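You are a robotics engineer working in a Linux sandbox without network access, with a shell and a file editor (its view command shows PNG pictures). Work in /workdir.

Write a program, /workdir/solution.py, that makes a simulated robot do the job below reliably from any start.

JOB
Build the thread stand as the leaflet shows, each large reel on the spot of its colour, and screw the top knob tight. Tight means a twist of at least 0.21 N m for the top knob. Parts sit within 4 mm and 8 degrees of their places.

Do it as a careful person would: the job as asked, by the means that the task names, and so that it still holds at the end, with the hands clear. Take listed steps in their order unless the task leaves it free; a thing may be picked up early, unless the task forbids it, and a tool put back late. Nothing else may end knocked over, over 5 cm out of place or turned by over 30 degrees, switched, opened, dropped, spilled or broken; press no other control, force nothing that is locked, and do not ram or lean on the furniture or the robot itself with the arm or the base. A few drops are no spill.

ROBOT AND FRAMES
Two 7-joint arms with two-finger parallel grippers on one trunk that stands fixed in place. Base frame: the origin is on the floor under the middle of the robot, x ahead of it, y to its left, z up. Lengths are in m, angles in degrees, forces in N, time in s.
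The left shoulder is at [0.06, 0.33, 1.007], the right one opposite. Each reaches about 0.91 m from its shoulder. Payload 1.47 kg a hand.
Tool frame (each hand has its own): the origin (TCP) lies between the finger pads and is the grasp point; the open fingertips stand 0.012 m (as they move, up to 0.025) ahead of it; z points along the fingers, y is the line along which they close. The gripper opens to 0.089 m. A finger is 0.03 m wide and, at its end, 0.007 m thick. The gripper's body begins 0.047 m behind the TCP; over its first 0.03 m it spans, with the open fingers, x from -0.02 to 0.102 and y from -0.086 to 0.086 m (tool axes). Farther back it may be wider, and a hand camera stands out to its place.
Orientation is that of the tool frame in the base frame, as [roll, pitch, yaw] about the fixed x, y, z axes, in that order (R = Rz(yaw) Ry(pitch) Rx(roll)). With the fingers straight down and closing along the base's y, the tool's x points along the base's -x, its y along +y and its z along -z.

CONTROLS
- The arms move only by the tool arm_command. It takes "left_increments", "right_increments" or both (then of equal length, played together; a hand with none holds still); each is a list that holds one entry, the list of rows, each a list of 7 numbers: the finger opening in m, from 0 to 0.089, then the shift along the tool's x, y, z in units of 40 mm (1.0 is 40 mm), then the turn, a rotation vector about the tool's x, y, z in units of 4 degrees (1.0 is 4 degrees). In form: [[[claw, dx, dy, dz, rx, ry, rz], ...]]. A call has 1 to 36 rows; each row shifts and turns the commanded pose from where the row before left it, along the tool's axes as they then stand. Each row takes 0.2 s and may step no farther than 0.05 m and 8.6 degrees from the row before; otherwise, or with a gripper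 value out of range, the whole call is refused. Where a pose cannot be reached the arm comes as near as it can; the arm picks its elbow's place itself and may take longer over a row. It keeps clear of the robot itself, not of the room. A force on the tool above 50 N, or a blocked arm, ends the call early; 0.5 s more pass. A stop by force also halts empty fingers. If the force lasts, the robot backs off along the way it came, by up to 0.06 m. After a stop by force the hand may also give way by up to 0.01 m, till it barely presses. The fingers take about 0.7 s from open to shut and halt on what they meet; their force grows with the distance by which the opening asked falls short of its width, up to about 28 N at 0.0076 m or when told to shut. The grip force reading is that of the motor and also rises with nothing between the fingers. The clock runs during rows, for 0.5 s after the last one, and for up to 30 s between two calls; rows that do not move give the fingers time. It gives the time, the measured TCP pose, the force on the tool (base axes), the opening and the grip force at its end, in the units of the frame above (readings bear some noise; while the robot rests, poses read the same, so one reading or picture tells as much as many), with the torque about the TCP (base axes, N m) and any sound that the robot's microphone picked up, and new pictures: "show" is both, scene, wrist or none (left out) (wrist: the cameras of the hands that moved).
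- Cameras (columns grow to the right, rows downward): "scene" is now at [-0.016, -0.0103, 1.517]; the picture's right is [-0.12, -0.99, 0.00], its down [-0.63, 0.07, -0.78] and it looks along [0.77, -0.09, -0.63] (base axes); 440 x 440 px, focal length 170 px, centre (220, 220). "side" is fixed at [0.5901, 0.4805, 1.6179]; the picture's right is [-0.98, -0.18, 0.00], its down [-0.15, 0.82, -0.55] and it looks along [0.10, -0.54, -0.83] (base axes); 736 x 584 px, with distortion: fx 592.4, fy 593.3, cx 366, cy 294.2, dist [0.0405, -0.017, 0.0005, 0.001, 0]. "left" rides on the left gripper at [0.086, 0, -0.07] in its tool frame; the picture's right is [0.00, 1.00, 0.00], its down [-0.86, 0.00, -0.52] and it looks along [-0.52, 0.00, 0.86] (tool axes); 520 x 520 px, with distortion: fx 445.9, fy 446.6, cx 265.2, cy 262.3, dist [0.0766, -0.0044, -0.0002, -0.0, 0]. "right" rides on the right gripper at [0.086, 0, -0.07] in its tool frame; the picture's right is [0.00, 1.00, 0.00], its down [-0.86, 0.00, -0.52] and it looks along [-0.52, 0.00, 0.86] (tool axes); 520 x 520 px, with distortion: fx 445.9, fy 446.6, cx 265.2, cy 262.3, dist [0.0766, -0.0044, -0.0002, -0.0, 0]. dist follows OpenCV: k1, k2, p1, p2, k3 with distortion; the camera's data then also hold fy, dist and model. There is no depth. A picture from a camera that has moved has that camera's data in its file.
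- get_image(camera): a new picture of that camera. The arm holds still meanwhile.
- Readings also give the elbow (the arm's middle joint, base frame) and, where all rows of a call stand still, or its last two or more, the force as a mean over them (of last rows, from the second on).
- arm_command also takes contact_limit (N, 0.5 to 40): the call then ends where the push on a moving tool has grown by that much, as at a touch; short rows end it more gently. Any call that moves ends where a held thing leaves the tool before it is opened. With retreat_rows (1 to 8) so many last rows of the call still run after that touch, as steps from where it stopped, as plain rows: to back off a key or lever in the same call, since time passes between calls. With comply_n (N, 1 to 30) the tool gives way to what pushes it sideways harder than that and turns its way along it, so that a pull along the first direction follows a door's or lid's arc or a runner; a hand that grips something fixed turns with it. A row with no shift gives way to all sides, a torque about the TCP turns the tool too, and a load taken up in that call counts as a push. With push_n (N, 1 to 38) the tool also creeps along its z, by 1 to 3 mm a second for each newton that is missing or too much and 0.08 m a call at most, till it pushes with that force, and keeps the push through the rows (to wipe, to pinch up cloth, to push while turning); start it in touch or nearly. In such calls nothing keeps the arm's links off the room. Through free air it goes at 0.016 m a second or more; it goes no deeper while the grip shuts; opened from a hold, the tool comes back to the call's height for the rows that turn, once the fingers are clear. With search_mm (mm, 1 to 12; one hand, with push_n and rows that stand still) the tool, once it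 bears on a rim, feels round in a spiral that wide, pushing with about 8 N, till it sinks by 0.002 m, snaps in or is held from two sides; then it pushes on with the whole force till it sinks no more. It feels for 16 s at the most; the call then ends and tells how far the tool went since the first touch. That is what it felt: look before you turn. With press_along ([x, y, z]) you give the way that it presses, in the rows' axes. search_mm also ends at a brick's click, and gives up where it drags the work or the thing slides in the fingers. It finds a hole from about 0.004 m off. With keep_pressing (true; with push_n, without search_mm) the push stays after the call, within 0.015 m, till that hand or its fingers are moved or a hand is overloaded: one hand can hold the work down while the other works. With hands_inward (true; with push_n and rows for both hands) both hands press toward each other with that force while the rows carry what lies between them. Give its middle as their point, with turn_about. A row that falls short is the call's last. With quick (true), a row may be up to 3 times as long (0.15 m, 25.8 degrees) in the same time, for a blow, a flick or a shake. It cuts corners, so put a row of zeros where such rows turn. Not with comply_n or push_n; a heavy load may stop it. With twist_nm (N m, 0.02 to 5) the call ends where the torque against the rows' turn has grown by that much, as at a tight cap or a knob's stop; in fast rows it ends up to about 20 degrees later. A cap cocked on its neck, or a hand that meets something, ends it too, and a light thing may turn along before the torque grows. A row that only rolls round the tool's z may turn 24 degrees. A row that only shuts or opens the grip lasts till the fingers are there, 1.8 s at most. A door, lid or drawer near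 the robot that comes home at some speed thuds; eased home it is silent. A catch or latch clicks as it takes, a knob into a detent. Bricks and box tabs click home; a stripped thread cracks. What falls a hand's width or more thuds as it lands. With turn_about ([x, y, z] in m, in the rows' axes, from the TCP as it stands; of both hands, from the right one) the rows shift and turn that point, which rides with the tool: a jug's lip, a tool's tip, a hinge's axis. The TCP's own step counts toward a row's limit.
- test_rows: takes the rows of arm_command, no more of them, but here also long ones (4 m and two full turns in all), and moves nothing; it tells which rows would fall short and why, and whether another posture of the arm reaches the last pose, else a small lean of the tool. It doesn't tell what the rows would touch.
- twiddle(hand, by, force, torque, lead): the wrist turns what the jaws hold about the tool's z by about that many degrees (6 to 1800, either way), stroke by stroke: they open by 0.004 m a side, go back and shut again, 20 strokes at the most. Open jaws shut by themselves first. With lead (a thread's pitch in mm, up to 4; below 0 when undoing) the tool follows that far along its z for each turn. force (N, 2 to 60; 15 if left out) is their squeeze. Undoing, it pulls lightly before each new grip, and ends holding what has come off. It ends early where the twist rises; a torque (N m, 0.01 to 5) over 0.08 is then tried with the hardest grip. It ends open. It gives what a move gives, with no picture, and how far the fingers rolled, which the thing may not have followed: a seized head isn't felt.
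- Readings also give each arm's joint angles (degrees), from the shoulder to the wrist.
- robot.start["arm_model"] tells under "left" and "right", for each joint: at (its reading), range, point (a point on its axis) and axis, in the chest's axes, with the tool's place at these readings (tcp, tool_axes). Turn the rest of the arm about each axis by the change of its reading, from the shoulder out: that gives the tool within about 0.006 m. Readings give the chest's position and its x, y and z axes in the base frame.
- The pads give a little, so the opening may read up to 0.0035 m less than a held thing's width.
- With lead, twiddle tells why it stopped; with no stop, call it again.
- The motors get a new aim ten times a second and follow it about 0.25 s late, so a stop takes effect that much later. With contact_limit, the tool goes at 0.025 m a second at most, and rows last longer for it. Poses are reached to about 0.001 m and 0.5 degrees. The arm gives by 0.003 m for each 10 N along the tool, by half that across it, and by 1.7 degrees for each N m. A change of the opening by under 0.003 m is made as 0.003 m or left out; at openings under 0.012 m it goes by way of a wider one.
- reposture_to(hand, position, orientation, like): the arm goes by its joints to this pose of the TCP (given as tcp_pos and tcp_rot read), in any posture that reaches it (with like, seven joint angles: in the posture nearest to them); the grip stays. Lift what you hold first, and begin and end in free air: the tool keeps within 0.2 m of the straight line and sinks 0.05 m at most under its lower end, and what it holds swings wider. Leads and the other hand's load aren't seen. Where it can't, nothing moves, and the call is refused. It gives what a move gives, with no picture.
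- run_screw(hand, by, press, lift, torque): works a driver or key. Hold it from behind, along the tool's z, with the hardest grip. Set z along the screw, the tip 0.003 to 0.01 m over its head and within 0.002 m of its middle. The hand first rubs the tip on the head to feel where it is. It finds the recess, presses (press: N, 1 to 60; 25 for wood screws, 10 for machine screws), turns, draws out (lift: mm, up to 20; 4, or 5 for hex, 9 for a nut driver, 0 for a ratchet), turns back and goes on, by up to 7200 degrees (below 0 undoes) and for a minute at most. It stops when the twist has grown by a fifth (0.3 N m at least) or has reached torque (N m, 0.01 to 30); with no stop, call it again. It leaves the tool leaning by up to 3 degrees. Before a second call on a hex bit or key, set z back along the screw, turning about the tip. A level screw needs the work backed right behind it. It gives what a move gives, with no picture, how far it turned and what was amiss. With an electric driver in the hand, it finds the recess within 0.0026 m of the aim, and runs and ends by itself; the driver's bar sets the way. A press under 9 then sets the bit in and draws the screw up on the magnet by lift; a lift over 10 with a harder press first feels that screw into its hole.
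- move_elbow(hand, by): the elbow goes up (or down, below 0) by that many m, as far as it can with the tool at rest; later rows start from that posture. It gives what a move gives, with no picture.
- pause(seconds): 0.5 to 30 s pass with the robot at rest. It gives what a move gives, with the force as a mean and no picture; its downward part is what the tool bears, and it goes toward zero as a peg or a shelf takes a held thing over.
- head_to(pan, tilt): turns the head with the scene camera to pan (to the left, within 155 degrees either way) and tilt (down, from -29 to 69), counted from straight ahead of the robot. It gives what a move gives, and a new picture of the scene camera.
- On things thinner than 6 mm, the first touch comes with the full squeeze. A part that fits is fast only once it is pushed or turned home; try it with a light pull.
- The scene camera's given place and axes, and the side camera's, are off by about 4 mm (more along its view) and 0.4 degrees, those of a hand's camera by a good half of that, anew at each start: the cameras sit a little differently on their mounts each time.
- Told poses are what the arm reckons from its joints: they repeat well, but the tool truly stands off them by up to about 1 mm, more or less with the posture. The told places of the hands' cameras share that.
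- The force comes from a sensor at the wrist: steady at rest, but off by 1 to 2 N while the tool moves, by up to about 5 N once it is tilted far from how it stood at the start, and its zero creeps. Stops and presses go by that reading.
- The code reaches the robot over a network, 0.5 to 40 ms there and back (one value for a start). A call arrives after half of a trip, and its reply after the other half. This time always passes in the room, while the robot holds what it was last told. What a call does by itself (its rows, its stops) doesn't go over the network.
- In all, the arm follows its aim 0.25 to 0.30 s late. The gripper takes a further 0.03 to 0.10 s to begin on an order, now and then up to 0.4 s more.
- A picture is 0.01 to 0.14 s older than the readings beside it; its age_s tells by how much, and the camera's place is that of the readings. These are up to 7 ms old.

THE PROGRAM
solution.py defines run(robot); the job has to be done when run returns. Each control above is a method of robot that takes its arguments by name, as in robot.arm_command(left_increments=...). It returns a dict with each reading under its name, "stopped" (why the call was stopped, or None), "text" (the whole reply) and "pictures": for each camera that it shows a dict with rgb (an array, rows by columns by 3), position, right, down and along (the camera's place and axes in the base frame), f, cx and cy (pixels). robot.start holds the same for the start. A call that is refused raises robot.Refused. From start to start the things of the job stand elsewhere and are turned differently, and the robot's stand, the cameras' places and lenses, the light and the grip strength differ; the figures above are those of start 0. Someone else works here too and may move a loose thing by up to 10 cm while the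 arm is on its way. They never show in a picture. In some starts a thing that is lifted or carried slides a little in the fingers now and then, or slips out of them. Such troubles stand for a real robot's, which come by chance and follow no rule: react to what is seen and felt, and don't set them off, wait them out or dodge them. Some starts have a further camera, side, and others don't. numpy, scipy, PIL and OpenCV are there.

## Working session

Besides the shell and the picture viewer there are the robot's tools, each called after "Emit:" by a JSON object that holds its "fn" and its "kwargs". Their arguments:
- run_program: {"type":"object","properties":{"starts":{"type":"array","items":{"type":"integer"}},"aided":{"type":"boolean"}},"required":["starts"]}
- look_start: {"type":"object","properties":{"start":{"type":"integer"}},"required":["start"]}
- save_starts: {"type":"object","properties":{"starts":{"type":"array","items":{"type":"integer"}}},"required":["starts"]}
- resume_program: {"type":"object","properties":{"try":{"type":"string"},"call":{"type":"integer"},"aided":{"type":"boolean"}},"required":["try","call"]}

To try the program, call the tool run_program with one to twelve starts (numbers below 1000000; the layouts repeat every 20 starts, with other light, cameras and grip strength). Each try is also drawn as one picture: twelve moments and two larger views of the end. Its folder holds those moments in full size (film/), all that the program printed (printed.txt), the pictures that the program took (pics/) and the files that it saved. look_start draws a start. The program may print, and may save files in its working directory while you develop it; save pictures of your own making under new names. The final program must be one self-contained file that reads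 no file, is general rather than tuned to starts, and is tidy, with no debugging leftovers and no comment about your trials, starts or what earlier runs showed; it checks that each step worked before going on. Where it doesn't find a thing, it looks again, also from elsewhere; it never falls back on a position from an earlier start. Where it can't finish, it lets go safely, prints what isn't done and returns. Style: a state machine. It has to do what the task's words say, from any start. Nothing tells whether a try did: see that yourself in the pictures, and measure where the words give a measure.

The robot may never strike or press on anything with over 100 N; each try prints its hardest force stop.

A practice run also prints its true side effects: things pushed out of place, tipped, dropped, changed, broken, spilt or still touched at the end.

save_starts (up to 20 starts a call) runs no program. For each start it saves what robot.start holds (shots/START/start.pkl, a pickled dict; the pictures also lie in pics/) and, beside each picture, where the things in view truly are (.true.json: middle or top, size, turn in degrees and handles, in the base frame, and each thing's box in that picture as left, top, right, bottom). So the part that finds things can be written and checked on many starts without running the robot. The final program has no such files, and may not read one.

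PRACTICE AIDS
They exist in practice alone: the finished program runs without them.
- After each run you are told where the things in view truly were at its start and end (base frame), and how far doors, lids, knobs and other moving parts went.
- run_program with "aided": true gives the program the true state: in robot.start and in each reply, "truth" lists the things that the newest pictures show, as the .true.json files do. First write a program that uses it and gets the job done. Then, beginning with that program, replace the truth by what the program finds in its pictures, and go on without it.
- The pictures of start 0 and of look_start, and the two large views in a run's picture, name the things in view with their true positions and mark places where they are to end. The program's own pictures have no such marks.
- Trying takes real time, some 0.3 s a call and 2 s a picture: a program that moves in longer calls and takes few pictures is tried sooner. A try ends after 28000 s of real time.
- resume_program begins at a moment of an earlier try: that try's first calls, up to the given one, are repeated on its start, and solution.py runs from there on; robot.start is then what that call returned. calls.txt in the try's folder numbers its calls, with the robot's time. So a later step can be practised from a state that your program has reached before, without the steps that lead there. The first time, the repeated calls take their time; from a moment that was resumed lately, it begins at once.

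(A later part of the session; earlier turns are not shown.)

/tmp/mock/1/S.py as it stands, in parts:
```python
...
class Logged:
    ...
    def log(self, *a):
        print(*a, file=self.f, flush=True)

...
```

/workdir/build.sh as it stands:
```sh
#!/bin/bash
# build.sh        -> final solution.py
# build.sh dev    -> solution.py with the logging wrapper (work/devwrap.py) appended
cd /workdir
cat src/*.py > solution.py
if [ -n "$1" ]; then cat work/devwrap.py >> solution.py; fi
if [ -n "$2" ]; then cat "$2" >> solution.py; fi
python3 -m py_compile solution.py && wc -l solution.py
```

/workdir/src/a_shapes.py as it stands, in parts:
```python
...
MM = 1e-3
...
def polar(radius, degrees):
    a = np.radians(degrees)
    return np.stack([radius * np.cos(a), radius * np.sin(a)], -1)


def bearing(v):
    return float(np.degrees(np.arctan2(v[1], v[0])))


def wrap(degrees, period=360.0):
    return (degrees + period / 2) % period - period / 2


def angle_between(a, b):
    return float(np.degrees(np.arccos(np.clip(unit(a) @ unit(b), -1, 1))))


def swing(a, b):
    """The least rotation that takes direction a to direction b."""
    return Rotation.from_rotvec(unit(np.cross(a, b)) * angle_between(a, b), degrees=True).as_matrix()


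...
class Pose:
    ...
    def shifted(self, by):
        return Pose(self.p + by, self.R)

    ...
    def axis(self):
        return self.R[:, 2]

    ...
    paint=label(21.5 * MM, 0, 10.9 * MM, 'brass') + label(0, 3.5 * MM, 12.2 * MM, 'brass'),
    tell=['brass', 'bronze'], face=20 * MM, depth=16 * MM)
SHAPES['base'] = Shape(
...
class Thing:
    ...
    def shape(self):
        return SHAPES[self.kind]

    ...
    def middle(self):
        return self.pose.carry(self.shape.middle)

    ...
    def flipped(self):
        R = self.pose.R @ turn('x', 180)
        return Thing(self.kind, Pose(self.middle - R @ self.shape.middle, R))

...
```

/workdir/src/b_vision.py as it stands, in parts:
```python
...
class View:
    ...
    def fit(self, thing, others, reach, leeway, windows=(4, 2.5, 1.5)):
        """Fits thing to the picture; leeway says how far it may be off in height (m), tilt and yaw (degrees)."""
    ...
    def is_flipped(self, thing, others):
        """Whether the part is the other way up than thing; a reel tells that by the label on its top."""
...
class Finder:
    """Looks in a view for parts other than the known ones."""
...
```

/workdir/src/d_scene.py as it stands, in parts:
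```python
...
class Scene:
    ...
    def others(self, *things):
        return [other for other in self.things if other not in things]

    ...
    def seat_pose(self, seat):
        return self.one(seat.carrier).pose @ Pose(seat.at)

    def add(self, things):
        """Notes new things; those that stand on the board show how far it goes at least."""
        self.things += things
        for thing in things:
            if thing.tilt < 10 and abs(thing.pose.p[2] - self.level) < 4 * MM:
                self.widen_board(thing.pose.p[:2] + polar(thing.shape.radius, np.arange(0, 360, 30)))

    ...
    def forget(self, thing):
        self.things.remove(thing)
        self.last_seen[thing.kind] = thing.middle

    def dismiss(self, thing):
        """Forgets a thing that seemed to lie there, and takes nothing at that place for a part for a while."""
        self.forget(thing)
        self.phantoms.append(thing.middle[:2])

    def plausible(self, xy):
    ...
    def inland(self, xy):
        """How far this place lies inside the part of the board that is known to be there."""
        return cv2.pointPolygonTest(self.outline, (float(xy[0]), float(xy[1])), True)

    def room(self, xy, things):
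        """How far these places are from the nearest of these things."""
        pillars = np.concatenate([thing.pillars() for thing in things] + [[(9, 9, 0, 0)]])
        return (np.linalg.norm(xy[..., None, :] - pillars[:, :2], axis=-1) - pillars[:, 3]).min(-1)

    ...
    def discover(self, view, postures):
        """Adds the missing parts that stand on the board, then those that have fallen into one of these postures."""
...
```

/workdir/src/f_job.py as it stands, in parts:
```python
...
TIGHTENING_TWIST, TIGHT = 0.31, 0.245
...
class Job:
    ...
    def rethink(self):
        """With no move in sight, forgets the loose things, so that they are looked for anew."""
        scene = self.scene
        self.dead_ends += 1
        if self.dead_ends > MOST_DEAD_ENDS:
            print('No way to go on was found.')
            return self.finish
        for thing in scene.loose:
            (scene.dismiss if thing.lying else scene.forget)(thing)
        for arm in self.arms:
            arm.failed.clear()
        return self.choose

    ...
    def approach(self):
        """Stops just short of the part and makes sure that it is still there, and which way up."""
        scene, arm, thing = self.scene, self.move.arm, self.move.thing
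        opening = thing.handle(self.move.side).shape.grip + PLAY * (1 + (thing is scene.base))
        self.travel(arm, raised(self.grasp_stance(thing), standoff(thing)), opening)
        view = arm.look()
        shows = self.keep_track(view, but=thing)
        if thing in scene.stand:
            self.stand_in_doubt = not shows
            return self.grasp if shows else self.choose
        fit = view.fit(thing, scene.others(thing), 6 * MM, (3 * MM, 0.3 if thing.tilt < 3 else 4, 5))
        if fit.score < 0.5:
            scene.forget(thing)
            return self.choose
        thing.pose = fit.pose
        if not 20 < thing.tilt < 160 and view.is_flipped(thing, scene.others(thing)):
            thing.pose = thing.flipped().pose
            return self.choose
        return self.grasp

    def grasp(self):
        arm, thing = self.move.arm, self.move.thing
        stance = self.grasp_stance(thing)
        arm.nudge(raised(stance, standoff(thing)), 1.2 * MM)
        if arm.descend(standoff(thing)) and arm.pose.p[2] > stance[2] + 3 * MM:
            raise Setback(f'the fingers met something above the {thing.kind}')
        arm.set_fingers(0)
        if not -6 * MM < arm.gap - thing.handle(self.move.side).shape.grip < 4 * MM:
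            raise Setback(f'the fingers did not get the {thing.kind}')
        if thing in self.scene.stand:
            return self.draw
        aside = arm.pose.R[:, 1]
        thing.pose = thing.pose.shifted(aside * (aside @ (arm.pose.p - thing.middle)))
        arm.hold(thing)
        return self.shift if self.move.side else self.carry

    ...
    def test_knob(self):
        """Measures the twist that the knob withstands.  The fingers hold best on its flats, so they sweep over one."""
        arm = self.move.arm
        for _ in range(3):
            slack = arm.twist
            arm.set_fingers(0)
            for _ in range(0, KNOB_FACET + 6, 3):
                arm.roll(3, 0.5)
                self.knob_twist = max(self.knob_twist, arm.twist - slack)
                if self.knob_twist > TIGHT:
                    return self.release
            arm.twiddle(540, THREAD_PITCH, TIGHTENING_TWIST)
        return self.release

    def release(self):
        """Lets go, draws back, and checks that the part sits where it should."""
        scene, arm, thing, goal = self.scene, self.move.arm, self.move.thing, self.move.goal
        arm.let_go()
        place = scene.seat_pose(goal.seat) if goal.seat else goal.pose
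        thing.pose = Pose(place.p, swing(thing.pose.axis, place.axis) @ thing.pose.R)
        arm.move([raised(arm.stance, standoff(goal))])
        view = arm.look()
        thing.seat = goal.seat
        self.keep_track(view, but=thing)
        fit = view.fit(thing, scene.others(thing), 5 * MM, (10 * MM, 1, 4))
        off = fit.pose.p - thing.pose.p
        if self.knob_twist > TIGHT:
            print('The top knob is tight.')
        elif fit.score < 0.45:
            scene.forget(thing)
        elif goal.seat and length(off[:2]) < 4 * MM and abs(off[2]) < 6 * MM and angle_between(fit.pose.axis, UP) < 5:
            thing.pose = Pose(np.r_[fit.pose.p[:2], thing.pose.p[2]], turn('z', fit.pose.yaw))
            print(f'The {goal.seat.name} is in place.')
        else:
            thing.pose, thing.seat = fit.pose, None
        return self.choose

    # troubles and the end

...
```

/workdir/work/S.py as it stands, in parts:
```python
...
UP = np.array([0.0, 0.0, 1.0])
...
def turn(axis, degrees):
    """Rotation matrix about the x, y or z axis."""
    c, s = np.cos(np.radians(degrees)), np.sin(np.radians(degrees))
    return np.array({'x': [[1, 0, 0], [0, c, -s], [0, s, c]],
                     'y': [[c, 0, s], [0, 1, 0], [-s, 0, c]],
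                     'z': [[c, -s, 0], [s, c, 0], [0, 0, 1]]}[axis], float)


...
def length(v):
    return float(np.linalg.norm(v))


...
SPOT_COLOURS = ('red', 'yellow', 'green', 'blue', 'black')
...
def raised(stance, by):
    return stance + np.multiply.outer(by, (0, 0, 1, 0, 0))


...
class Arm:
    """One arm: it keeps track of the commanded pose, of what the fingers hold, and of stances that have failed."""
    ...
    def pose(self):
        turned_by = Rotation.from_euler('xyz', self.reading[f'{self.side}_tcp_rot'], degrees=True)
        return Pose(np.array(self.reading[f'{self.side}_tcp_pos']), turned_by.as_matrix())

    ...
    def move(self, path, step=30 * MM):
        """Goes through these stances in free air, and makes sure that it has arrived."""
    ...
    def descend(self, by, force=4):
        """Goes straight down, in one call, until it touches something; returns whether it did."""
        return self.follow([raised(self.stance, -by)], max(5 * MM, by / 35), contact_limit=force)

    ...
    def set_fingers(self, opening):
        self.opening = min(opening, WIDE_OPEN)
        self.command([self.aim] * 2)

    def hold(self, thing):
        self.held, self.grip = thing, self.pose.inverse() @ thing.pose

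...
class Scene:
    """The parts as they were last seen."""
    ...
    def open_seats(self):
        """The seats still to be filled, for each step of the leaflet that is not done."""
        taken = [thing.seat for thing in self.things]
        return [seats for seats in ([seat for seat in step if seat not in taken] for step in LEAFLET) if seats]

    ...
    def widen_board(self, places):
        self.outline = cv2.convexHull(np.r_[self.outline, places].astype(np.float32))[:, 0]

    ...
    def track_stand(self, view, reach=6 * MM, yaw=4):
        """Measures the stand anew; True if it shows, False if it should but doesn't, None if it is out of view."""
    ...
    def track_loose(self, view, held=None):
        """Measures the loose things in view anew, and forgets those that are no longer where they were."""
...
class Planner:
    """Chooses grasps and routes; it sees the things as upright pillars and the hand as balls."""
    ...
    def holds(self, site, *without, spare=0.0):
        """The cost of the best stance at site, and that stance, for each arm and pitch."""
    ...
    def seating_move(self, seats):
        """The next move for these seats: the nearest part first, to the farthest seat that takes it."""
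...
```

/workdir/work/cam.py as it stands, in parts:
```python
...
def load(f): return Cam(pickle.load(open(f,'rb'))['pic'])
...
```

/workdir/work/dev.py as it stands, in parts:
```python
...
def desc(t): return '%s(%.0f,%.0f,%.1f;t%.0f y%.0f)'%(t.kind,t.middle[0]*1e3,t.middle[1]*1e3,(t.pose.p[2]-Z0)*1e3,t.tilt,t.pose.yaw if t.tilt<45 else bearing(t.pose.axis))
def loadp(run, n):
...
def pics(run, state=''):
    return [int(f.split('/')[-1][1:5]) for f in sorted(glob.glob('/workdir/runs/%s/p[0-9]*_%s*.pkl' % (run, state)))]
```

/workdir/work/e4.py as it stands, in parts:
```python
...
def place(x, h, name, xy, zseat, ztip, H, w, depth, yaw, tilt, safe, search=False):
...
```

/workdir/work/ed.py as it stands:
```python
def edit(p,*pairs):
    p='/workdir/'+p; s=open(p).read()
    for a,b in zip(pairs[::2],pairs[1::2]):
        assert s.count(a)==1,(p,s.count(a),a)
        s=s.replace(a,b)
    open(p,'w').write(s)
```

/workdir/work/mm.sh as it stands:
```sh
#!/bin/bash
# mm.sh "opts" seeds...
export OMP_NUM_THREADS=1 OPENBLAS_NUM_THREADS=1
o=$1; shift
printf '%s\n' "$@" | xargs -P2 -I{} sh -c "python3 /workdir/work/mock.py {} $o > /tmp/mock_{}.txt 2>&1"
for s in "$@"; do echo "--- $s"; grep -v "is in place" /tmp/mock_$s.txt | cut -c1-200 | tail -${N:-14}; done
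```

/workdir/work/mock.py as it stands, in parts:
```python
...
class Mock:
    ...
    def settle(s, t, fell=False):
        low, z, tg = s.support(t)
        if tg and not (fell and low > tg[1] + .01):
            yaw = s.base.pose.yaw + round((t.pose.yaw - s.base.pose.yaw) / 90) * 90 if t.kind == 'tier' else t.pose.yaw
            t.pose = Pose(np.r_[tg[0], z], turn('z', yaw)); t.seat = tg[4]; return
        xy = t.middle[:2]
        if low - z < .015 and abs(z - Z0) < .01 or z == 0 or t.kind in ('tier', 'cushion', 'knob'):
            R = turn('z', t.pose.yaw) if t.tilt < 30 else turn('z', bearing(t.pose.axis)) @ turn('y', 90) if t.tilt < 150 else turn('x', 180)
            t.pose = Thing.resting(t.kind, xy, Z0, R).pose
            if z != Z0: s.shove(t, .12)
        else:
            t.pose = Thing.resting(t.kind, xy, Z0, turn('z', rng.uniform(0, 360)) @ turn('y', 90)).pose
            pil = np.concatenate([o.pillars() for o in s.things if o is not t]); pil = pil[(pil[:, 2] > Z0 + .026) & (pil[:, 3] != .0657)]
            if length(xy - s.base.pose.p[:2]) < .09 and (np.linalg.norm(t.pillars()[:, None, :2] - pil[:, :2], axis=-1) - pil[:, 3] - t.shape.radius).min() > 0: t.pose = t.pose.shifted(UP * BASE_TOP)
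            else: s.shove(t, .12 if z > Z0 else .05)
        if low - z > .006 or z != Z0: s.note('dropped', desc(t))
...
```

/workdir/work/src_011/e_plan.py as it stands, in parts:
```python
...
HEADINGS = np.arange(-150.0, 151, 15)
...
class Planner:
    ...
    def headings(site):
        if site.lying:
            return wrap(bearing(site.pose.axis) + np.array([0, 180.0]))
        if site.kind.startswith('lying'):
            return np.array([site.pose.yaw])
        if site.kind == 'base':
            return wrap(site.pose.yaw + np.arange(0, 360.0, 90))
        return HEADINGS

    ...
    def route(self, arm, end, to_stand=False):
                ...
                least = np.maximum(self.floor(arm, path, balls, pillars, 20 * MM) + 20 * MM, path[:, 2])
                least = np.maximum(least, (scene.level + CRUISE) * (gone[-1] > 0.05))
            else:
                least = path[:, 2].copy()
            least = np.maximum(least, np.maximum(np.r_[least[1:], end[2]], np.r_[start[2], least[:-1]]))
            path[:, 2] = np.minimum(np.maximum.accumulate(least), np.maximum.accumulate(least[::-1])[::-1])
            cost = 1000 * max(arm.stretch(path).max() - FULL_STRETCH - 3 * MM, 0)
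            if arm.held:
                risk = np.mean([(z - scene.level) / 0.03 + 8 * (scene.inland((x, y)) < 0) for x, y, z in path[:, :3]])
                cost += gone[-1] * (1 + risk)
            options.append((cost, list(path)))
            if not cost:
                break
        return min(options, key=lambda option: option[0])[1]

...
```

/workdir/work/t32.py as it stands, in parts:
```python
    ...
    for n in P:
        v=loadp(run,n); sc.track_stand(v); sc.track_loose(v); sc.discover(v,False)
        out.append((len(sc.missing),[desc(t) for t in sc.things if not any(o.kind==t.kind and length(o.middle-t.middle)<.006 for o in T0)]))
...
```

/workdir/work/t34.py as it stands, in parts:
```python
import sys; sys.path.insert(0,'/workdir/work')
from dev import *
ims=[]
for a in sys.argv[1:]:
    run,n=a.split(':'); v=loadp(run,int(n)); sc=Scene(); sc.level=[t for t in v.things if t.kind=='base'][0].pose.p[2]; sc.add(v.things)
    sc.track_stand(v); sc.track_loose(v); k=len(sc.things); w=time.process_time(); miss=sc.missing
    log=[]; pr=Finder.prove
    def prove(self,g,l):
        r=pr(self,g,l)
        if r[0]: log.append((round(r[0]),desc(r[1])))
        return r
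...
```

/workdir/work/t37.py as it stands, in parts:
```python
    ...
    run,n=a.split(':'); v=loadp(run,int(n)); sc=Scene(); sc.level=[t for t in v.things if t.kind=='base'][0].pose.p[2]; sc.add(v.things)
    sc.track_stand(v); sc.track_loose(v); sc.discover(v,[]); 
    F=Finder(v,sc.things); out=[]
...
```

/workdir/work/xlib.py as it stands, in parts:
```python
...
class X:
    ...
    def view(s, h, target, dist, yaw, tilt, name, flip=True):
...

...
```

```bash
cd /workdir; export OMP_NUM_THREADS=1 OPENBLAS_NUM_THREADS=1; python3 - <<'E'
import sys; sys.path.insert(0,'work')
from ed import edit
edit('work/t32.py','sc.discover(v,False)','sc.discover(v,[])')
edit('src/a_shapes.py',"face=20 * MM, depth=16 * MM)","face=20 * MM, depth=18 * MM)")
edit('src/e_plan.py',"""        if site.lying:
            return wrap(bearing(site.pose.axis) + np.array([0, 180.0]))
""","""        \"\"\"The headings at which the fingers close square to the part.\"\"\"
        if site.lying or site.leaning:
            along = wrap(bearing(site.pose.axis) + np.array([0, 180.0]))
            askew = np.abs(polar(1, HEADINGS + 90) @ site.pose.axis[:2])
            return along if site.lying else np.r_[along, HEADINGS[askew < 0.12]]
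""",
"""                risk = np.mean([(z - scene.level) / 0.03 + 8 * (scene.inland((x, y)) < 0) for x, y, z in path[:, :3]])
                cost += gone[-1] * (1 + risk)
""","""                off_board = np.array([scene.inland(xy) < 0 for xy in path[:, :2]])
                over_parts = scene.room(path[:, :2], scene.others(arm.held, *scene.stand)) < arm.held.shape.radius + 10 * MM
                cost += gone[-1] * np.mean(1 + (path[:, 2] - scene.level) / 0.03 + 8 * off_board + 6 * over_parts)
""")
edit('src/d_scene.py',"""        \"\"\"Forgets a thing that seemed to lie there, and takes nothing at that place for a part for a while.\"\"\"
        self.forget(thing)
        self.phantoms.append(thing.middle[:2])
""","""        \"\"\"Forgets a thing that is not there.  If it only seemed to have fallen there, the place is passed over for a while.\"\"\"
        self.forget(thing)
        if not self.stands(thing):
            self.phantoms.append(thing.middle[:2])
""",
"""    def add(self, things):
""","""    def stands(self, thing):
        return thing.tilt < 10 and abs(thing.pose.p[2] - self.level) < 4 * MM

    def add(self, things):
""","""            if thing.tilt < 10 and abs(thing.pose.p[2] - self.level) < 4 * MM:
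                self.widen""","""            if self.stands(thing):
                self.widen""")
edit('src/f_job.py',"""        if fit.score < 0.5:
            scene.forget(thing)
            return self.choose
        thing.pose = fit.pose
        if not 20 < thing.tilt < 160 and view.is_flipped(thing, scene.others(thing)):
            thing.pose = thing.flipped().pose
            return self.choose
        return self.grasp
""","""        if fit.score < 0.5:
            scene.dismiss(thing)
            return self.choose
        planned, thing.pose = thing.pose, fit.pose
        if not 20 < thing.tilt < 160 and view.is_flipped(thing, scene.others(thing)):
            thing.pose = thing.flipped().pose
        return self.grasp if angle_between(thing.pose.axis, planned.axis) < 12 else self.choose
""","""        aside = arm.pose.R[:, 1]
        thing.pose = thing.pose.shifted(aside * (aside @ (arm.pose.p - thing.middle)))
        arm.hold(thing)
""","""        aside, axis = arm.pose.R[:, 1], thing.pose.axis
        R = thing.pose.R if self.move.side else swing(axis, axis - aside * (aside @ axis)) @ thing.pose.R
        thing.pose = Pose(thing.middle + aside * (aside @ (arm.pose.p - thing.middle)) - R @ thing.shape.middle, R)
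        arm.hold(thing)
""")
E
(python3 work/t32.py 011_start10{0..9} 011_start11{0,1} 010_start{28..39} 009_start{16..27} > /tmp/a.txt 2>&1 & sleep 3; timeout 500 python3 work/t34.py 010_start39:208 010_start30:255 011_start107:97 011_start107:184 011_start103:336 011_start103:342 011_start106:327 011_start108:94 011_start108:340 011_start108:414 011_start109:168 011_start101:213; wait); cat /tmp/a.txt
```

```text
010_start39:208 ['tier'] ['tier(709,-179,59.5;t63 y-71)'] 13s [(318, 'tier(709,-179,59.5;t63 y-71)')]
010_start30:255 ['column'] ['column(727,-244,37.0;t0 y0)'] 13s [(47, 'column(727,-244,37.0;t0 y0)'), (21, 'column(734,-236,24.3;t4 y-135)')]
011_start107:97 ['black'] ['black(674,71,0.8;t0 y-0)'] 1s [(66, 'black(674,71,0.8;t0 y0)'), (66, 'black(674,71,0.8;t0 y-0)')]
011_start107:184 ['column'] ['column(676,-74,23.4;t0 y0)'] 20s [(27, 'column(676,-74,23.4;t0 y0)')]
011_start103:336 ['knob'] ['knob(643,41,1.3;t0 y0)'] 0s [(31, 'knob(643,41,1.3;t0 y0)')]
011_start103:342 ['knob'] ['knob(644,40,0.7;t0 y-0)'] 0s [(17, 'knob(644,40,0.7;t0 y-0)')]
011_start106:327 ['knob'] ['knob(610,50,0.8;t0 y-0)'] 0s [(42, 'knob(610,50,0.8;t0 y-0)')]
011_start108:94 ['black'] ['black(671,89,0.7;t0 y-0)'] 0s [(64, 'black(671,89,0.7;t0 y-0)')]
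011_start108:340 ['knob'] ['knob(579,29,14.4;t89 y-92)'] 15s [(21, 'knob(579,29,14.4;t89 y-92)'), (12, 'knob(578,29,5.8;t89 y-92)')]
011_start108:414 ['knob'] ['knob(602,69,0.9;t0 y0)'] 0s [(42, 'knob(602,69,0.9;t0 y0)')]
011_start109:168 ['column'] ['column(760,-251,30.1;t72 y-95)'] 19s [(53, 'column(760,-251,30.1;t72 y-95)'), (26, 'column(761,-253,38.7;t95 y87)')]
011_start101:213 ['small'] ['small(653,-258,0.1;t0 y0)'] 0s [(59, 'small(653,-258,0.1;t0 y0)')]
011_start100 [(9, []), (6, []), (0, [])] []
011_start101 [(9, []), (6, []), (0, [])] []
011_start102 [(9, []), (6, []), (0, [])] []
011_start103 [(9, []), (6, []), (0, [])] []
011_start104 [(9, []), (6, []), (0, [])] []
011_start105 [(9, []), (6, []), (0, [])] []
011_start106 [(9, []), (6, []), (0, [])] []
011_start107 [(9, []), (6, []), (0, [])] []
011_start108 [(9, []), (6, []), (0, [])] []
011_start109 [(9, []), (6, []), (0, [])] []
011_start110 [(9, []), (6, []), (0, [])] []
011_start111 [(9, []), (6, []), (0, [])] []
010_start28 [(9, []), (6, []), (0, [])] []
010_start29 [(9, []), (6, []), (0, [])] []
010_start30 [(9, []), (6, []), (0, [])] []
010_start31 [(9, []), (6, []), (0, [])] []
010_start32 [(9, []), (6, []), (0, [])] []
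010_start33 [(9, []), (6, []), (0, [])] []
010_start34 [(9, []), (6, []), (0, [])] []
010_start35 [(9, []), (6, []), (0, [])] []
010_start36 [(8, []), (6, []), (0, [])] []
010_start37 [(9, []), (6, []), (0, [])] []
010_start38 [(9, []), (6, []), (0, [])] []
010_start39 [(9, []), (6, []), (0, [])] []
009_start16 [(9, []), (6, []), (0, [])] []
009_start17 [(9, []), (6, []), (0, [])] []
009_start18 [(9, []), (6, []), (0, [])] []
009_start19 [(9, []), (6, []), (0, [])] []
009_start20 [(9, []), (6, []), (0, [])] []
009_start21 [(9, ['yellow(713,135,2.5;t0 y0)', 'black(713,212,2.2;t0 y-0)', 'green(627,136,2.0;t0 y0)']), (6, ['yellow(707,135,2.5;t0 y0)']), (0, ['yellow(707,135,2.5;t0 y0)'])] []
009_start22 [(9, []), (6, []), (0, [])] []
009_start23 [(9, []), (6, []), (0, [])] []
009_start24 [(8, []), (6, []), (0, [])] []
009_start25 [(9, []), (6, []), (0, [])] []
009_start26 [(10, []), (6, []), (0, [])] []
009_start27 [(9, []), (6, []), (0, [])] []
```

```bash
cd /workdir; export OMP_NUM_THREADS=1 OPENBLAS_NUM_THREADS=1; python3 - <<'E'
import sys; sys.path.insert(0,'work')
from ed import edit
edit('src/f_job.py',"(scene.dismiss if thing.lying else scene.forget)(thing)","scene.dismiss(thing)")
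E
cat work/t23.py; ls work/*.py | tr '\n' ' '
```

```text
"""planner statistics for fallen parts: t23.py seed count"""
import sys; sys.path.insert(0,'/workdir/work')
from dev import *
st=pickle.load(open(sorted(glob.glob('/workdir/shots/*/start.pkl'))[0],'rb'))
class R: start=st
rng=np.random.default_rng(int(sys.argv[1]))
ORDER=['green','yellow','red','black','blue','column','tier','small','small','small','small','cushion','knob']
def world(k):
    sc=Scene(); sc.level=Z0; T=truth(); sc.add(T); sc.widen_board(np.array([(.571,-.477),(.571,.379),(.91,.379),(.91,-.477)])); b=sc.base; b.pose=Pose(np.array([.663,-.055,Z0]))
    for kind in ORDER[:k]:
        t=next(t for t in sc.loose if t.kind==kind); seat=next(s for step in sc.open_seats() for s in step if s.kind==kind); t.pose=sc.seat_pose(seat); t.seat=seat
    return sc,next(t for t in sc.loose if t.kind==ORDER[k])
def sample():
    while 1:
        k=rng.choice([0,1,2,3,4,5,7,8,9,10]); sc,t=world(k)
        seat=next(s for step in sc.open_seats() for s in step if s.kind==t.kind); a,b=t.pose.p[:2],sc.seat_pose(seat).p[:2]
        xy=a+(b-a)*rng.uniform(0,1)+rng.normal(0,.045,2); R_=turn('z',rng.uniform(0,360))@turn('y',90)
        d=length(xy-sc.base.pose.p[:2]); lev=Z0+BASE_TOP if d<.095 else Z0 if xy[0]>.56 else Z0-.009
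        if xy[0]<.53: continue
        n=Thing.resting(t.kind,xy,lev,R_); pil=np.concatenate([o.pillars() for o in sc.others(t)]); pil=pil[(pil[:,2]>lev+.002)&(pil[:,3]!=.0657)]
        if (np.linalg.norm(n.pillars()[:,None,:2]-pil[:,:2],axis=-1)-pil[:,3]-n.shape.radius).min()<0: continue
        t.pose=n.pose; return k,sc,t,lev
if __name__=='__main__':
    res=[]
    for i in range(int(sys.argv[2])):
        k,sc,t,lev=sample(); P=Planner(sc,[Arm(R,'left'),Arm(R,'right')]); w=time.time()
        seat=next(s for step in sc.open_seats() for s in step if s.kind==t.kind)
        m=P.next_move(t,Thing(t.kind,sc.seat_pose(seat),seat)); w=time.time()-w
        g=np.isfinite(P.holds(t,t)[0]).any()
        near=min((sc.room(t.middle[:2],[o]),o.kind) for o in sc.others(t))
        res.append(bool(m))
        if not m: print(k,desc(t),'lev%.0f'%((lev-Z0)*1e3),'graspable' if g else '','near %s %.0f'%(near[1],near[0]*1e3),'%.1fs'%w,flush=True)
    print(np.mean(res))
work/S.py work/ba.py work/cam.py work/dev.py work/devwrap.py work/e1.py work/e2.py work/e3.py work/e4.py work/e5.py work/ed.py work/js.py work/kin.py work/kin0.py work/kn.py work/lg.py work/m1.py work/m2.py work/m3.py work/mock.py work/mont.py work/pl.py work/sh.py work/st.py work/t1.py work/t10.py work/t11.py work/t12.py work/t13.py work/t14.py work/t15.py work/t16.py work/t17.py work/t18.py work/t19.py work/t2.py work/t20.py work/t21.py work/t22.py work/t23.py work/t24.py work/t25.py work/t26.py work/t27.py work/t28.py work/t29.py work/t3.py work/t30.py work/t31.py work/t32.py work/t33.py work/t34.py work/t35.py work/t36.py work/t37.py work/t4.py work/t5.py work/t6.py work/t7.py work/t8.py work/t9.py work/tim.py work/x_drop.py work/x_knob.py work/x_probe.py work/xlib.py 
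```

```bash
cd /workdir; export OMP_NUM_THREADS=1 OPENBLAS_NUM_THREADS=1; cat > work/t38.py <<'E'
"""discover in a saved view, then plan: t38.py run:n ..."""
import sys; sys.path.insert(0,'/workdir/work')
from dev import *
st=pickle.load(open(sorted(glob.glob('/workdir/shots/*/start.pkl'))[0],'rb'))
class R: start=st
for a in sys.argv[1:]:
    run,n=a.split(':'); v=loadp(run,int(n)); sc=Scene(); sc.level=[t for t in v.things if t.kind=='base'][0].pose.p[2]; sc.add(v.things)
    sc.widen_board(np.array([(.571,-.477),(.571,.379),(.91,.379),(.91,-.477)]))
    sc.track_stand(v); sc.track_loose(v); k=len(sc.things)
    sc.discover(v,[Finder.LYING, Finder.UPRIGHT + Finder.INVERTED,Finder.LEANING])
    P=Planner(sc,[Arm(R,'left'),Arm(R,'right')]); w=time.time()
    m=P.seating_move(sc.open_seats()[0])
    t=sc.things[-1]
    print(a,desc(t),'graspable',np.isfinite(P.holds(t,t)[0]).sum(),m and (m.arm.side,desc(m.thing),m.pitch,m.side,desc(m.goal),np.round(m.stance,3)),'%.0fs'%(time.time()-w),flush=True)
E
python3 work/t38.py 011_start109:168 010_start39:208 010_start30:255 $(python3 -c "
import sys; sys.path.insert(0,'work')
from dev import *
print(' '.join('010_start%d:%d'%(r,[n for n in pics('010_start%d'%r,'survey') if n>k][0]) for r,k in ((36,190),)))")
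```

```text
011_start109:168 column(760,-251,30.1;t72 y-95) graspable 8 ('right', 'column(760,-251,30.1;t72 y-95)', np.float64(57.0), 0, 'column(810,-157,-1.2;t0 y0)', array([  0.758,  -0.278,   0.817, -95.041, -14.621])) 4s
010_start39:208 tier(709,-179,59.5;t63 y-71) graspable 9 ('right', 'tier(709,-179,59.5;t63 y-71)', np.float64(47.0), 0, 'tier(771,-237,-0.6;t0 y0)', array([  0.713,  -0.193,   0.843, -71.393, -15.765])) 3s
010_start30:255 column(727,-244,37.0;t0 y0) graspable 9 ('right', 'column(727,-244,37.0;t0 y0)', np.float64(47.0), 0, 'column(666,-60,23.2;t0 y-0)', array([ 0.72 , -0.244,  0.859,  0.   , 47.086])) 0s
010_start36:300 tier(716,-210,14.8;t13 y-90) graspable 8 ('right', 'tier(716,-210,14.8;t13 y-90)', np.float64(47.0), 0, 'tier(670,-70,97.6;t0 y0)', array([  0.716,  -0.207,   0.811, -45.   ,  35.623])) 0s
```

```bash
cd /workdir; ./build.sh dev; timeout 570 work/mm.sh "" 1 2; grep -A6 "== carry.*column" /tmp/mock/1/log.txt | cut -c1-170 | head -12
```

```text
2066 solution.py
--- 1
The top knob is tight.
The stand is built; its knob takes 0.33 N m.
END t454 calls 325
RESULT seed 1 OK wall 56
--- 2
The top knob is tight.
The stand is built; its knob takes 0.33 N m.
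END t450 calls 319
RESULT seed 2 OK wall 55
== carry t195 right column(766.9,-369.2,749.0;t0.0 y0) pitch47 -> column column(661.5,-67.4,772.5;t0.0 y-0)
   #144 t203 cpu0.0 w0 arm_com r n36  -> p(762.6,-62.1,1028.7) r(-180.0,-46.9,23.6) gap29.0 F(0.0,0.0,0.0) T(0.00,0.00,0.00) J(20,28,2,91,6,14,-8) 
   #146 t205 cpu0.0 w0 arm_com r n7  -> p(655.4,-70.2,1028.9) r(-180.0,-46.9,30.0) gap29.0 F(0.0,0.0,0.0) T(0.00,0.00,0.00) J(10,9,15,117,18,7,-23) 
== align t205 right column(661.6,-66.6,956.7;t0.0 y30) pitch47 -> column column(661.5,-67.4,772.5;t0.0 y-0)
   #147 pic right cpu0.0
      fit column(661.6,-66.6,956.7;t0.0 y30) -> (661.5,-66.6,956.6;t0.1 y30) s0.92 n119 v0.81
      fit base(662.4,-64.1,748.5;t0.0 y-0) -> (661.8,-64.2,748.9;t0.1 y0) s0.92 n176 v0.21
```

```bash
cd /workdir; timeout 570 work/mm.sh "slip=0.25 slide=0.2 mover=0.02 shuffle=1" 11 12
```

```text
--- 11
Setback: there is no room to put down the small
MOCK t439 slid cushion
MOCK t440 slip cushion
MOCK t440 dropped cushion(641.8,-242.5,748.7;t0.0 y8)
Setback: the cushion slipped out of the right hand
MOCK t442 COLLISION right cushion None
MOCK t469 slid cushion
MOCK t545 dropped knob(635.3,87.2,748.7;t0.0 y144)
MOCK t759 slid knob
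MOCK t774 search [2.  1.7]
The top knob is tight.
The stand is built; its knob takes 0.33 N m.
END t811 calls 519
RESULT seed 11 OK wall 90
--- 12
Setback: the yellow slipped out of the left hand
MOCK t221 slip red
MOCK t221 dropped red(658.9,168.0,766.7;t90.0 y-110)
Setback: the red slipped out of the left hand
MOCK t303 slid red
MOCK t467 slid small
MOCK t472 slip small
MOCK t472 dropped small(597.9,-207.4,762.7;t90.0 y107)
Setback: the small slipped out of the right hand
MOCK t525 FASTJOINT right small 26 [ -3.  20.  11. 128. -95.  12. 106.]
The top knob is tight.
The stand is built; its knob takes 0.33 N m.
END t694 calls 534
RESULT seed 12 OK wall 141
```

```bash
cd /workdir; cat /tmp/mock_11.txt | grep -v "in place" | head -30; grep -n -B22 -A8 "no room" /tmp/mock/11/log.txt | cut -c1-190 | sed -e 's/F(0.0.*T([^)]*)//' | head -70
```

```text
MOCK t116 slid red
MOCK t169 slip blue
MOCK t169 dropped blue(642.7,95.2,766.7;t90.0 y67)
Setback: the blue slipped out of the left hand
Setback: there is no room to put down the small
MOCK t439 slid cushion
MOCK t440 slip cushion
MOCK t440 dropped cushion(641.8,-242.5,748.7;t0.0 y8)
Setback: the cushion slipped out of the right hand
MOCK t442 COLLISION right cushion None
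MOCK t469 slid cushion
MOCK t545 dropped knob(635.3,87.2,748.7;t0.0 y144)
MOCK t759 slid knob
MOCK t774 search [2.  1.7]
The top knob is tight.
The stand is built; its knob takes 0.33 N m.
END t811 calls 519
RESULT seed 11 OK wall 90
334-== release t321 right small(690.5,-17.9,861.7;t0.0 y-45) pitch20 -> small reel 1 small(690.3,-18.3,862.5;t0.0 y37)
335-   #241 t322 cpu0.0 w0 arm_com r n2  -> p(687.4,-18.5,903.7) r(-180.0,-20.0,15.0) gap39.0  J(31,35,-4,85,-3,40,14) 
336-   #243 t323 cpu0.0 w0 arm_com r n3  -> p(687.0,-18.2,944.7) r(-180.0,-20.0,15.0) gap39.0  J(31,33,-4,82,-3,46,14) 
337-   #244 pic right cpu0.0
338-      fit tier(652.5,-46.3,847.4;t0.0 y37) -> (652.6,-46.2,847.6;t0.0 y36) s0.99 n198 v0.36
339-      fit small(690.4,-18.3,862.4;t0.0 y-45) -> (690.2,-18.3,862.5;t0.1 y-45) s0.88 n225 v0.95
340-== choose t323 right small(690.2,-18.3,862.4;t0.0 y-45) pitch20 -> small reel 1 small(690.3,-18.3,862.5;t0.0 y37)
341-== approach t323 left small(596.1,-252.0,748.6;t0.0 y0) pitch35 -> small reel 4 small(680.5,-84.0,862.4;t0.0 y36)
342-   #246 t325 cpu0.0 w0 arm_com r n5  -> p(687.0,-18.4,1028.1) r(-180.0,-20.0,15.0) gap39.0  J(31,31,-4,71,-2,58,13) 
343-   #247 t328 cpu0.0 w0 repostu r n0  -> p(449.8,-449.9,1099.7) r(180.0,-31.0,0.0) gap39.0  J(-24,-36,1,138,16,50,-30) 
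344-   #248 t331 cpu0.0 w0 repostu l n0  -> p(592.1,-248.3,1028.8) r(180.0,-35.0,-45.0) gap47.0  J(48,41,-1,63,-1,41,3) 
345-   #249 t331 cpu0.0 w0 arm_com l n2  -> p(592.1,-248.3,1028.8) r(180.0,-35.0,-45.0) gap40.0  J(48,41,-1,63,-1,41,3) 
346-   #250 t333 cpu0.0 w0 arm_com l n3  -> p(592.3,-247.9,1028.4) r(180.0,-35.1,-45.0) gap40.0  J(48,41,-1,64,-1,41,3) 
347-   #252 t335 cpu0.0 w0 arm_com l n8  -> p(591.9,-247.6,831.2) r(180.0,-35.1,-45.0) gap40.0  J(49,53,-2,76,-2,17,4) 
348-   #253 pic left cpu0.0
349-      fit small(637.0,-374.7,748.4;t0.1 y0) -> (636.6,-376.8,748.5;t0.1 y0) s0.95 n214 v1.00
350-      fit small(629.6,-323.0,748.5;t0.1 y-0) -> (629.0,-324.9,748.6;t0.1 y-0) s0.95 n231 v1.00
351-      fit small(596.1,-252.0,748.6;t0.0 y0) -> (596.0,-251.7,748.9;t0.1 y0) s0.92 n212 v1.00
352-== grasp t335 left small(596.0,-251.7,748.9;t0.1 y0) pitch35 -> small reel 4 small(680.5,-84.0,862.4;t0.0 y36)
353-   #254 t337 cpu0.1 w0 arm_com l n9 {'contact_limit': 4} -> p(592.1,-247.1,790.0) r(180.0,-35.1,-45.0) gap40.0  J(49,58,-2,75,-2,13,5) 
354-   #255 t338 cpu0.0 w0 arm_com l n2  -> p(592.1,-247.1,790.0) r(180.0,-35.1,-45.0) gap27.0  J(49,58,-2,75,-2,13,5) 
355-== carry t338 left small(596.4,-251.4,748.9;t0.0 y0) pitch35 -> small reel 4 small(680.5,-84.0,862.4;t0.0 y36)
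356:   SETBACK there is no room to put down the small
357-== recover t338 left small(596.4,-251.4,748.9;t0.0 y0) pitch35 -> small reel 4 small(680.5,-84.0,862.4;t0.0 y36)
358-== carry t338 left small(596.4,-251.4,748.9;t0.0 y0) pitch35 ->  small(587.4,-244.2,748.4;t0.0 y0)
359-   #257 t340 cpu0.0 w0 arm_com l n7  -> p(586.2,-238.1,800.9) r(-180.0,-35.1,-75.0) gap27.0  J(26,60,28,74,-5,22,-36) 
360-== align t340 left small(587.8,-243.9,759.8;t0.0 y-30) pitch35 ->  small(587.4,-244.2,748.4;t0.0 y0)
361-   #258 pic left cpu0.0
362-      fit small(587.8,-243.9,759.8;t0.0 y-30) -> (587.6,-244.0,759.9;t0.1 y-30) s0.91 n206 v0.76
363-== lower t340 left small(587.6,-244.0,759.9;t0.1 y-30) pitch35 ->  small(587.4,-244.2,748.4;t0.0 y0)
364-   #259 t341 cpu0.0 w0 arm_com l n5 {'contact_limit': 4} -> p(586.3,-238.0,788.9) r(-180.0,-35.1,-75.0) gap27.0  J(26,61,28,73,-5,21,-36) STOP the force o
```

```bash
cd /workdir; cat > work/x_hover.py <<'E'


# dev only: let parts fall on purpose just above their seats, to exercise the recovery
def _dropper(name):
    plain = getattr(Job, name)

    def state(self):
        if not hasattr(self, 'to_drop'):
            rng = np.random.default_rng(int(abs(self.robot.start['left_tcp_pos'][0]) * 1e4) + int(abs(self.robot.start['right_tcp_pos'][1]) * 1e7))
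            kinds = [rng.choice([*SPOT_COLOURS, 'small', 'small', 'small', 'small']), rng.choice(['tier', 'tier', 'column', 'cushion']), rng.choice(['cushion', 'knob'])]
            self.to_drop = {str(k): str(rng.choice(['align', 'lower', 'lower'])) for k in kinds}
        move, arm = self.move, self.move.arm
        if move.goal.seat and self.to_drop.get(move.thing.kind) == name:
            del self.to_drop[move.thing.kind]
            if name == 'lower':
                arm.descend(10 * MM)
            self.robot.log('   DROP', name, desc(move.thing)); print('DROP', name, move.thing.kind)
            arm.set_fingers(arm.gap + 0.004)
            arm.held, held = None, arm.held
            arm.move([raised(arm.stance, 0.035)])
            arm.held = held
            arm.set_fingers(0)
        return plain(self)
    setattr(Job, name, state)


_dropper('align'); _dropper('lower')
E
timeout 570 work/mm.sh "extra=x_hover.py" 21 22
```

```text
--- 21
Setback: the column slipped out of the right hand
DROP align small
Setback: the small slipped out of the right hand
DROP lower cushion
Setback: the cushion slipped out of the right hand
Setback: the fingers did not get the cushion
MOCK t452 COLLISION left cushion None
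Setback: the fingers did not get the cushion
MOCK t477 COLLISION right cushion None
Setback: the fingers did not get the cushion
The top knob is tight.
The stand is built; its knob takes 0.33 N m.
END t611 calls 473
RESULT seed 21 OK wall 169
--- 22
DROP lower column
Setback: the column slipped out of the right hand
DROP align small
Setback: the small slipped out of the right hand
Setback: the stand is not where it was
MOCK t369 COLLISION left base small
MOCK t371 touch base
MOCK t373 COLLISION left base None
The stand is nowhere to be seen.
Not done: small reel 1, small reel 2, small reel 3, small reel 4, pincushion, top knob, tightening the knob
END t538 calls 418
RESULT seed 22 FAIL cushion(685.0,-385.0,748.7;t0.0 y0) knob(625.0,280.0,748.7;t0.0 y0) small(605.0,-265.0,748.7;t0.0 y0) small(605.0,-325.0,748.7;t0.0 y0) small(605.0,-385.0,748.7;t0.0 y0) wall 313
```

```bash
cd /workdir; F='s/F(0.0.*T([^)]*)//; s/cpu[^ ]* w[^ ]* //; s/ J(.*)//'; grep -A45 "DROP align small" /tmp/mock/22/log.txt | sed -e "$F" | cut -c1-190; echo; grep -A32 "DROP lower cushion" /tmp/mock/21/log.txt | sed -e "$F" | cut -c1-190
```

```text
   DROP align small(710.9,-59.2,915.3;t0.1 y-0)
   #223 t300 arm_com r n2  -> p(707.5,-60.1,956.9) r(180.0,-19.9,15.0) gap31.0  
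   #225 t301 arm_com r n3  -> p(707.2,-60.6,991.8) r(180.0,-19.9,15.0) gap31.0  
   #226 t302 arm_com r n2  -> p(707.2,-60.6,991.8) r(180.0,-19.9,15.0) gap0.0  
   SETBACK the small slipped out of the right hand
== recover t302 right small(710.6,-59.7,950.2;t0.1 y-0) pitch20 -> small reel 1 small(711.0,-59.7,862.4;t0.0 y-0)
   #227 t303 arm_com r n2  -> p(707.2,-60.6,991.8) r(180.0,-19.9,15.0) gap12.0  
   #228 t304 arm_com r n1  -> p(707.6,-60.6,1012.0) r(180.0,-19.9,15.0) gap12.0  
== choose t304 
== survey t304 
   #229 t305 arm_com r n3  -> p(708.0,-60.6,1027.7) r(180.0,-19.9,15.0) gap12.0  
   #230 t308 repostu r n0  -> p(678.4,-78.5,1027.7) r(180.0,-31.0,30.0) gap12.0  
   #231 t309 arm_com r n2  -> p(678.4,-78.5,1027.7) r(180.0,-31.0,30.0) gap88.8  
   #232 t310 arm_com r n3  -> p(677.6,-78.5,1028.4) r(180.0,-31.0,30.0) gap88.8  
   #234 t311 arm_com r n3  -> p(677.3,-78.4,974.3) r(180.0,-31.0,30.0) gap88.8  
   #235 pic right cpu0.0
== examine t311 
== choose t311 
== approach t311 right small(710.5,-58.1,861.9;t0.9 y-0) pitch20 -> small reel 1 small(710.4,-58.6,862.4;t0.0 y0)
   #237 t312 arm_com r n4  -> p(677.7,-77.9,1029.0) r(180.0,-31.0,30.0) gap88.8  
   #238 t315 repostu r n0  -> p(707.0,-58.5,1028.3) r(180.0,-20.4,15.0) gap88.8  
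   #239 t316 arm_com r n2  -> p(707.0,-58.5,1028.3) r(180.0,-20.4,15.0) gap40.0  
   #240 t317 arm_com r n3  -> p(707.1,-59.1,1028.2) r(180.0,-20.4,15.0) gap40.0  
   #242 t319 arm_com r n4  -> p(707.5,-59.8,944.4) r(180.0,-20.4,15.0) gap40.0  
   #243 pic right cpu0.0
      fit tier(663.6,-59.3,847.4;t0.0 y0) -> (663.6,-59.2,846.7;t0.0 y0) s0.99 n153 v0.27
      fit small(710.5,-58.1,861.9;t0.9 y-0) -> (710.5,-59.0,861.2;t0.6 y0) s0.92 n212 v0.89
== grasp t319 right small(710.5,-59.0,861.2;t0.6 y0) pitch20 -> small reel 1 small(710.4,-58.6,862.4;t0.0 y0)
   #244 t321 arm_com r n9 {'contact_limit': 4} -> p(707.2,-59.2,903.6) r(180.0,-20.4,15.0) gap40.0  
   #245 t322 arm_com r n2  -> p(707.2,-59.2,903.6) r(180.0,-20.4,15.0) gap27.0  
== carry t322 right small(710.4,-58.3,861.2;t0.2 y0) pitch20 -> small reel 1 small(710.4,-58.6,862.4;t0.0 y0)
   #247 t324 arm_com r n4  -> p(707.2,-60.0,957.7) r(180.0,-20.2,15.0) gap27.0  
== align t324 right small(710.2,-59.2,915.3;t0.0 y0) pitch20 -> small reel 1 small(710.4,-58.6,862.4;t0.0 y0)
   #248 pic right cpu0.0
      fit small(710.2,-59.2,915.3;t0.0 y0) -> (713.0,-57.3,916.0;t1.3 y0) s0.09 n21 v0.69
      fit small(714.5,-58.4,883.3;t2.4 y0) -> (713.8,-58.2,877.1;t1.4 y0) s0.54 n121 v0.92
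      fit small(710.6,-59.6,896.1;t10.3 y-0) -> (710.3,-59.8,894.8;t11.0 y-0) s0.26 n60 v0.80
      fit small(724.0,-53.1,909.9;t25.6 y-1) -> (724.2,-53.0,910.2;t25.6 y-1) s0.25 n59 v0.76
      fit small(722.9,-53.6,910.1;t20.5 y-1) -> (723.4,-53.2,911.0;t20.9 y-1) s0.24 n56 v0.73
      fit small(723.7,-53.4,909.7;t23.9 y-1) -> (724.2,-53.2,910.3;t24.4 y-1) s0.23 n57 v0.78
      fit small(713.1,-59.8,896.3;t11.8 y-0) -> (713.0,-59.9,895.2;t12.1 y-0) s0.22 n44 v0.71
      fit tier(664.5,-59.7,847.4;t0.0 y0) -> (664.1,-59.5,846.6;t0.0 y0) s0.96 n146 v0.28
   #250 t325 arm_com r n5  -> p(703.0,-61.6,996.2) r(180.0,-21.3,15.0) gap27.0  
   #251 pic right cpu0.0
      fit small(711.1,-59.4,915.8;t0.8 y0) -> (713.9,-60.0,915.7;t1.6 y0) s0.21 n40 v0.91
      fit small(710.8,-60.0,892.2;t2.5 y0) -> (710.9,-59.9,891.1;t2.3 y0) s0.40 n81 v1.00

   DROP lower cushion(660.0,-66.2,945.6;t0.0 y45)
   #326 t426 arm_com r n2  -> p(654.8,-71.5,976.0) r(-180.0,-47.0,45.0) gap57.0  
   #328 t427 arm_com r n3  -> p(654.9,-71.7,1010.7) r(-180.0,-47.0,45.0) gap57.0  
   #329 t428 arm_com r n2  -> p(654.9,-71.7,1010.7) r(-180.0,-47.0,45.0) gap0.0  
   SETBACK the cushion slipped out of the right hand
== recover t428 right cushion(660.1,-66.4,980.3;t0.0 y45) pitch47 -> pincushion cushion(660.4,-66.1,884.6;t0.0 y-0)
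   #330 t429 arm_com r n2  -> p(654.9,-71.7,1010.7) r(-180.0,-47.0,45.0) gap12.0  
   #331 t429 arm_com r n1  -> p(655.3,-71.3,1030.8) r(-180.0,-47.0,45.0) gap12.0  
== choose t429 
== survey t429 
   #332 t432 repostu r n0  -> p(627.8,-85.1,1027.3) r(180.0,-31.0,30.0) gap12.0  
   #333 t433 arm_com r n2  -> p(627.8,-85.1,1027.3) r(180.0,-31.0,30.0) gap88.8  
   #334 t434 arm_com r n3  -> p(627.6,-85.5,1027.6) r(180.0,-31.0,30.0) gap88.8  
   #336 t435 arm_com r n3  -> p(627.4,-85.5,973.5) r(180.0,-31.0,30.0) gap88.8  
   #337 pic right cpu0.0
== examine t435 
== choose t435 
== approach t435 left cushion(660.8,-66.6,885.4;t0.1 y0) pitch47 -> pincushion cushion(661.0,-66.5,884.6;t0.0 y-0)
   #339 t437 arm_com r n4  -> p(627.1,-85.4,1028.0) r(180.0,-31.0,30.0) gap88.8  
   #340 t440 repostu r n0  -> p(449.9,-449.9,1100.1) r(180.0,-31.0,0.0) gap88.8  
   #341 t443 repostu l n0  -> p(655.2,-61.4,1027.3) r(180.0,-47.0,-45.0) gap41.0  
   #342 t444 arm_com l n2  -> p(655.2,-61.4,1027.3) r(180.0,-47.0,-45.0) gap66.0  
   #343 t445 arm_com l n3  -> p(656.1,-61.0,1027.4) r(180.0,-46.9,-45.0) gap66.0  
   #345 t446 arm_com l n3  -> p(656.1,-61.1,968.2) r(180.0,-46.9,-45.0) gap66.0  
   #346 pic left cpu0.0
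      fit tier(661.7,-68.2,846.6;t0.0 y-0) -> (661.5,-68.2,848.1;t0.0 y0) s0.92 n110 v0.28
      fit cushion(660.8,-66.6,885.4;t0.1 y0) -> (661.4,-68.3,886.4;t0.1 y0) s1.00 n378 v0.98
      fit cushion(661.4,-68.2,922.4;t179.9 y-125) -> (661.4,-68.2,922.1;t180.0 y151) s0.91 n78 v0.51
      fit cushion(661.4,-68.3,886.4;t0.1 y0) -> (661.5,-68.3,886.4;t0.1 y0) s1.00 n378 v0.98
== grasp t446 left cushion(661.4,-68.3,886.4;t0.1 y0) pitch47 -> pincushion cushion(661.0,-66.5,884.6;t0.0 y-0)
   #347 t447 arm_com l n2  -> p(656.2,-63.1,968.5) r(180.0,-47.0,-45.0) gap66.0  
   #348 t449 arm_com l n11 {'contact_limit': 4} -> p(656.0,-63.4,917.5) r(180.0,-47.0,-45.0) gap66.0  
   #349 t451 arm_com l n2  -> p(656.0,-63.4,917.5) r(180.0,-47.0,-45.0) gap32.0  
```

```bash
cd /workdir; python3 - <<'E'
import sys; sys.path.insert(0,'work')
from ed import edit
edit('work/mock.py',"t.seat = tg[4]; return","t.seat = tg[4] if t.kind != 'knob' or s.threaded else None; return")
edit('src/d_scene.py',"""    def stands(self, thing):
""","""    def take_seat(self, thing):
        \"\"\"Returns whether a loose part sits on a seat of its own in the leaflet's next step, and if so notes that.\"\"\"
        for seat in self.open_seats()[0]:
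            off = thing.pose.p - self.seat_pose(seat).p
            if seat.kind == thing.kind and length(off[:2]) < 4 * MM and abs(off[2]) < 6 * MM and thing.tilt < 5:
                thing.pose, thing.seat = Pose(thing.pose.p - off[2] * UP, turn('z', thing.pose.yaw)), seat
                print(f'The {seat.name} is in place.')
        return bool(thing.seat)

    def stands(self, thing):
""")
edit('src/f_job.py',"""        off = fit.pose.p - thing.pose.p
        if self.knob_twist > TIGHT:""","""        if self.knob_twist > TIGHT:""",
"""        elif goal.seat and length(off[:2]) < 4 * MM and abs(off[2]) < 6 * MM and angle_between(fit.pose.axis, UP) < 5:
            thing.pose = Pose(np.r_[fit.pose.p[:2], thing.pose.p[2]], turn('z', fit.pose.yaw))
            print(f'The {goal.seat.name} is in place.')
        else:
            thing.pose, thing.seat = fit.pose, None
""","""        else:
            thing.pose, thing.seat = fit.pose, None
            scene.take_seat(thing)
""",
"""        return self.grasp if angle_between(thing.pose.axis, planned.axis) < 12 else self.choose
""","""        if angle_between(thing.pose.axis, planned.axis) > 12 or thing.kind != 'knob' and scene.take_seat(thing):
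            return self.choose
        return self.grasp
""",
'''"""Stops just short of the part and makes sure that it is still there, and which way up."""''',
'''"""Stops just short of the part and makes sure that it is still there, which way up, and not yet in its place."""''')
E
timeout 570 work/mm.sh "extra=x_hover.py" 21 22 23 24
```

```text
(no output)
```

```bash
cd /workdir; pgrep -af mock.py; grep -n "take_seat" src/*.py; for s in 21 22 23 24; do echo "--- $s"; grep -v "is in place" /tmp/mock_$s.txt | cut -c1-200 | tail -14; done
```

```text
src/d_scene.py:72:    def take_seat(self, thing):
src/f_job.py:258:        if angle_between(thing.pose.axis, planned.axis) > 12 or thing.kind != 'knob' and scene.take_seat(thing):
src/f_job.py:395:            scene.take_seat(thing)
--- 21
DROP lower column
Setback: the column slipped out of the right hand
DROP align small
Setback: the small slipped out of the right hand
DROP lower cushion
Setback: the cushion slipped out of the right hand
The top knob is tight.
The stand is built; its knob takes 0.33 N m.
END t515 calls 384
RESULT seed 21 OK wall 116
--- 22
DROP lower column
Setback: the column slipped out of the right hand
DROP align small
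Setback: the small slipped out of the right hand
DROP lower cushion
Setback: the cushion slipped out of the right hand
The top knob is tight.
The stand is built; its knob takes 0.33 N m.
END t523 calls 393
RESULT seed 22 OK wall 122
--- 23
--- 24
DROP lower column
Setback: the column slipped out of the right hand
DROP align small
Setback: the small slipped out of the right hand
DROP lower cushion
Setback: the cushion slipped out of the right hand
The top knob is tight.
The stand is built; its knob takes 0.33 N m.
END t512 calls 381
RESULT seed 24 OK wall 113
```

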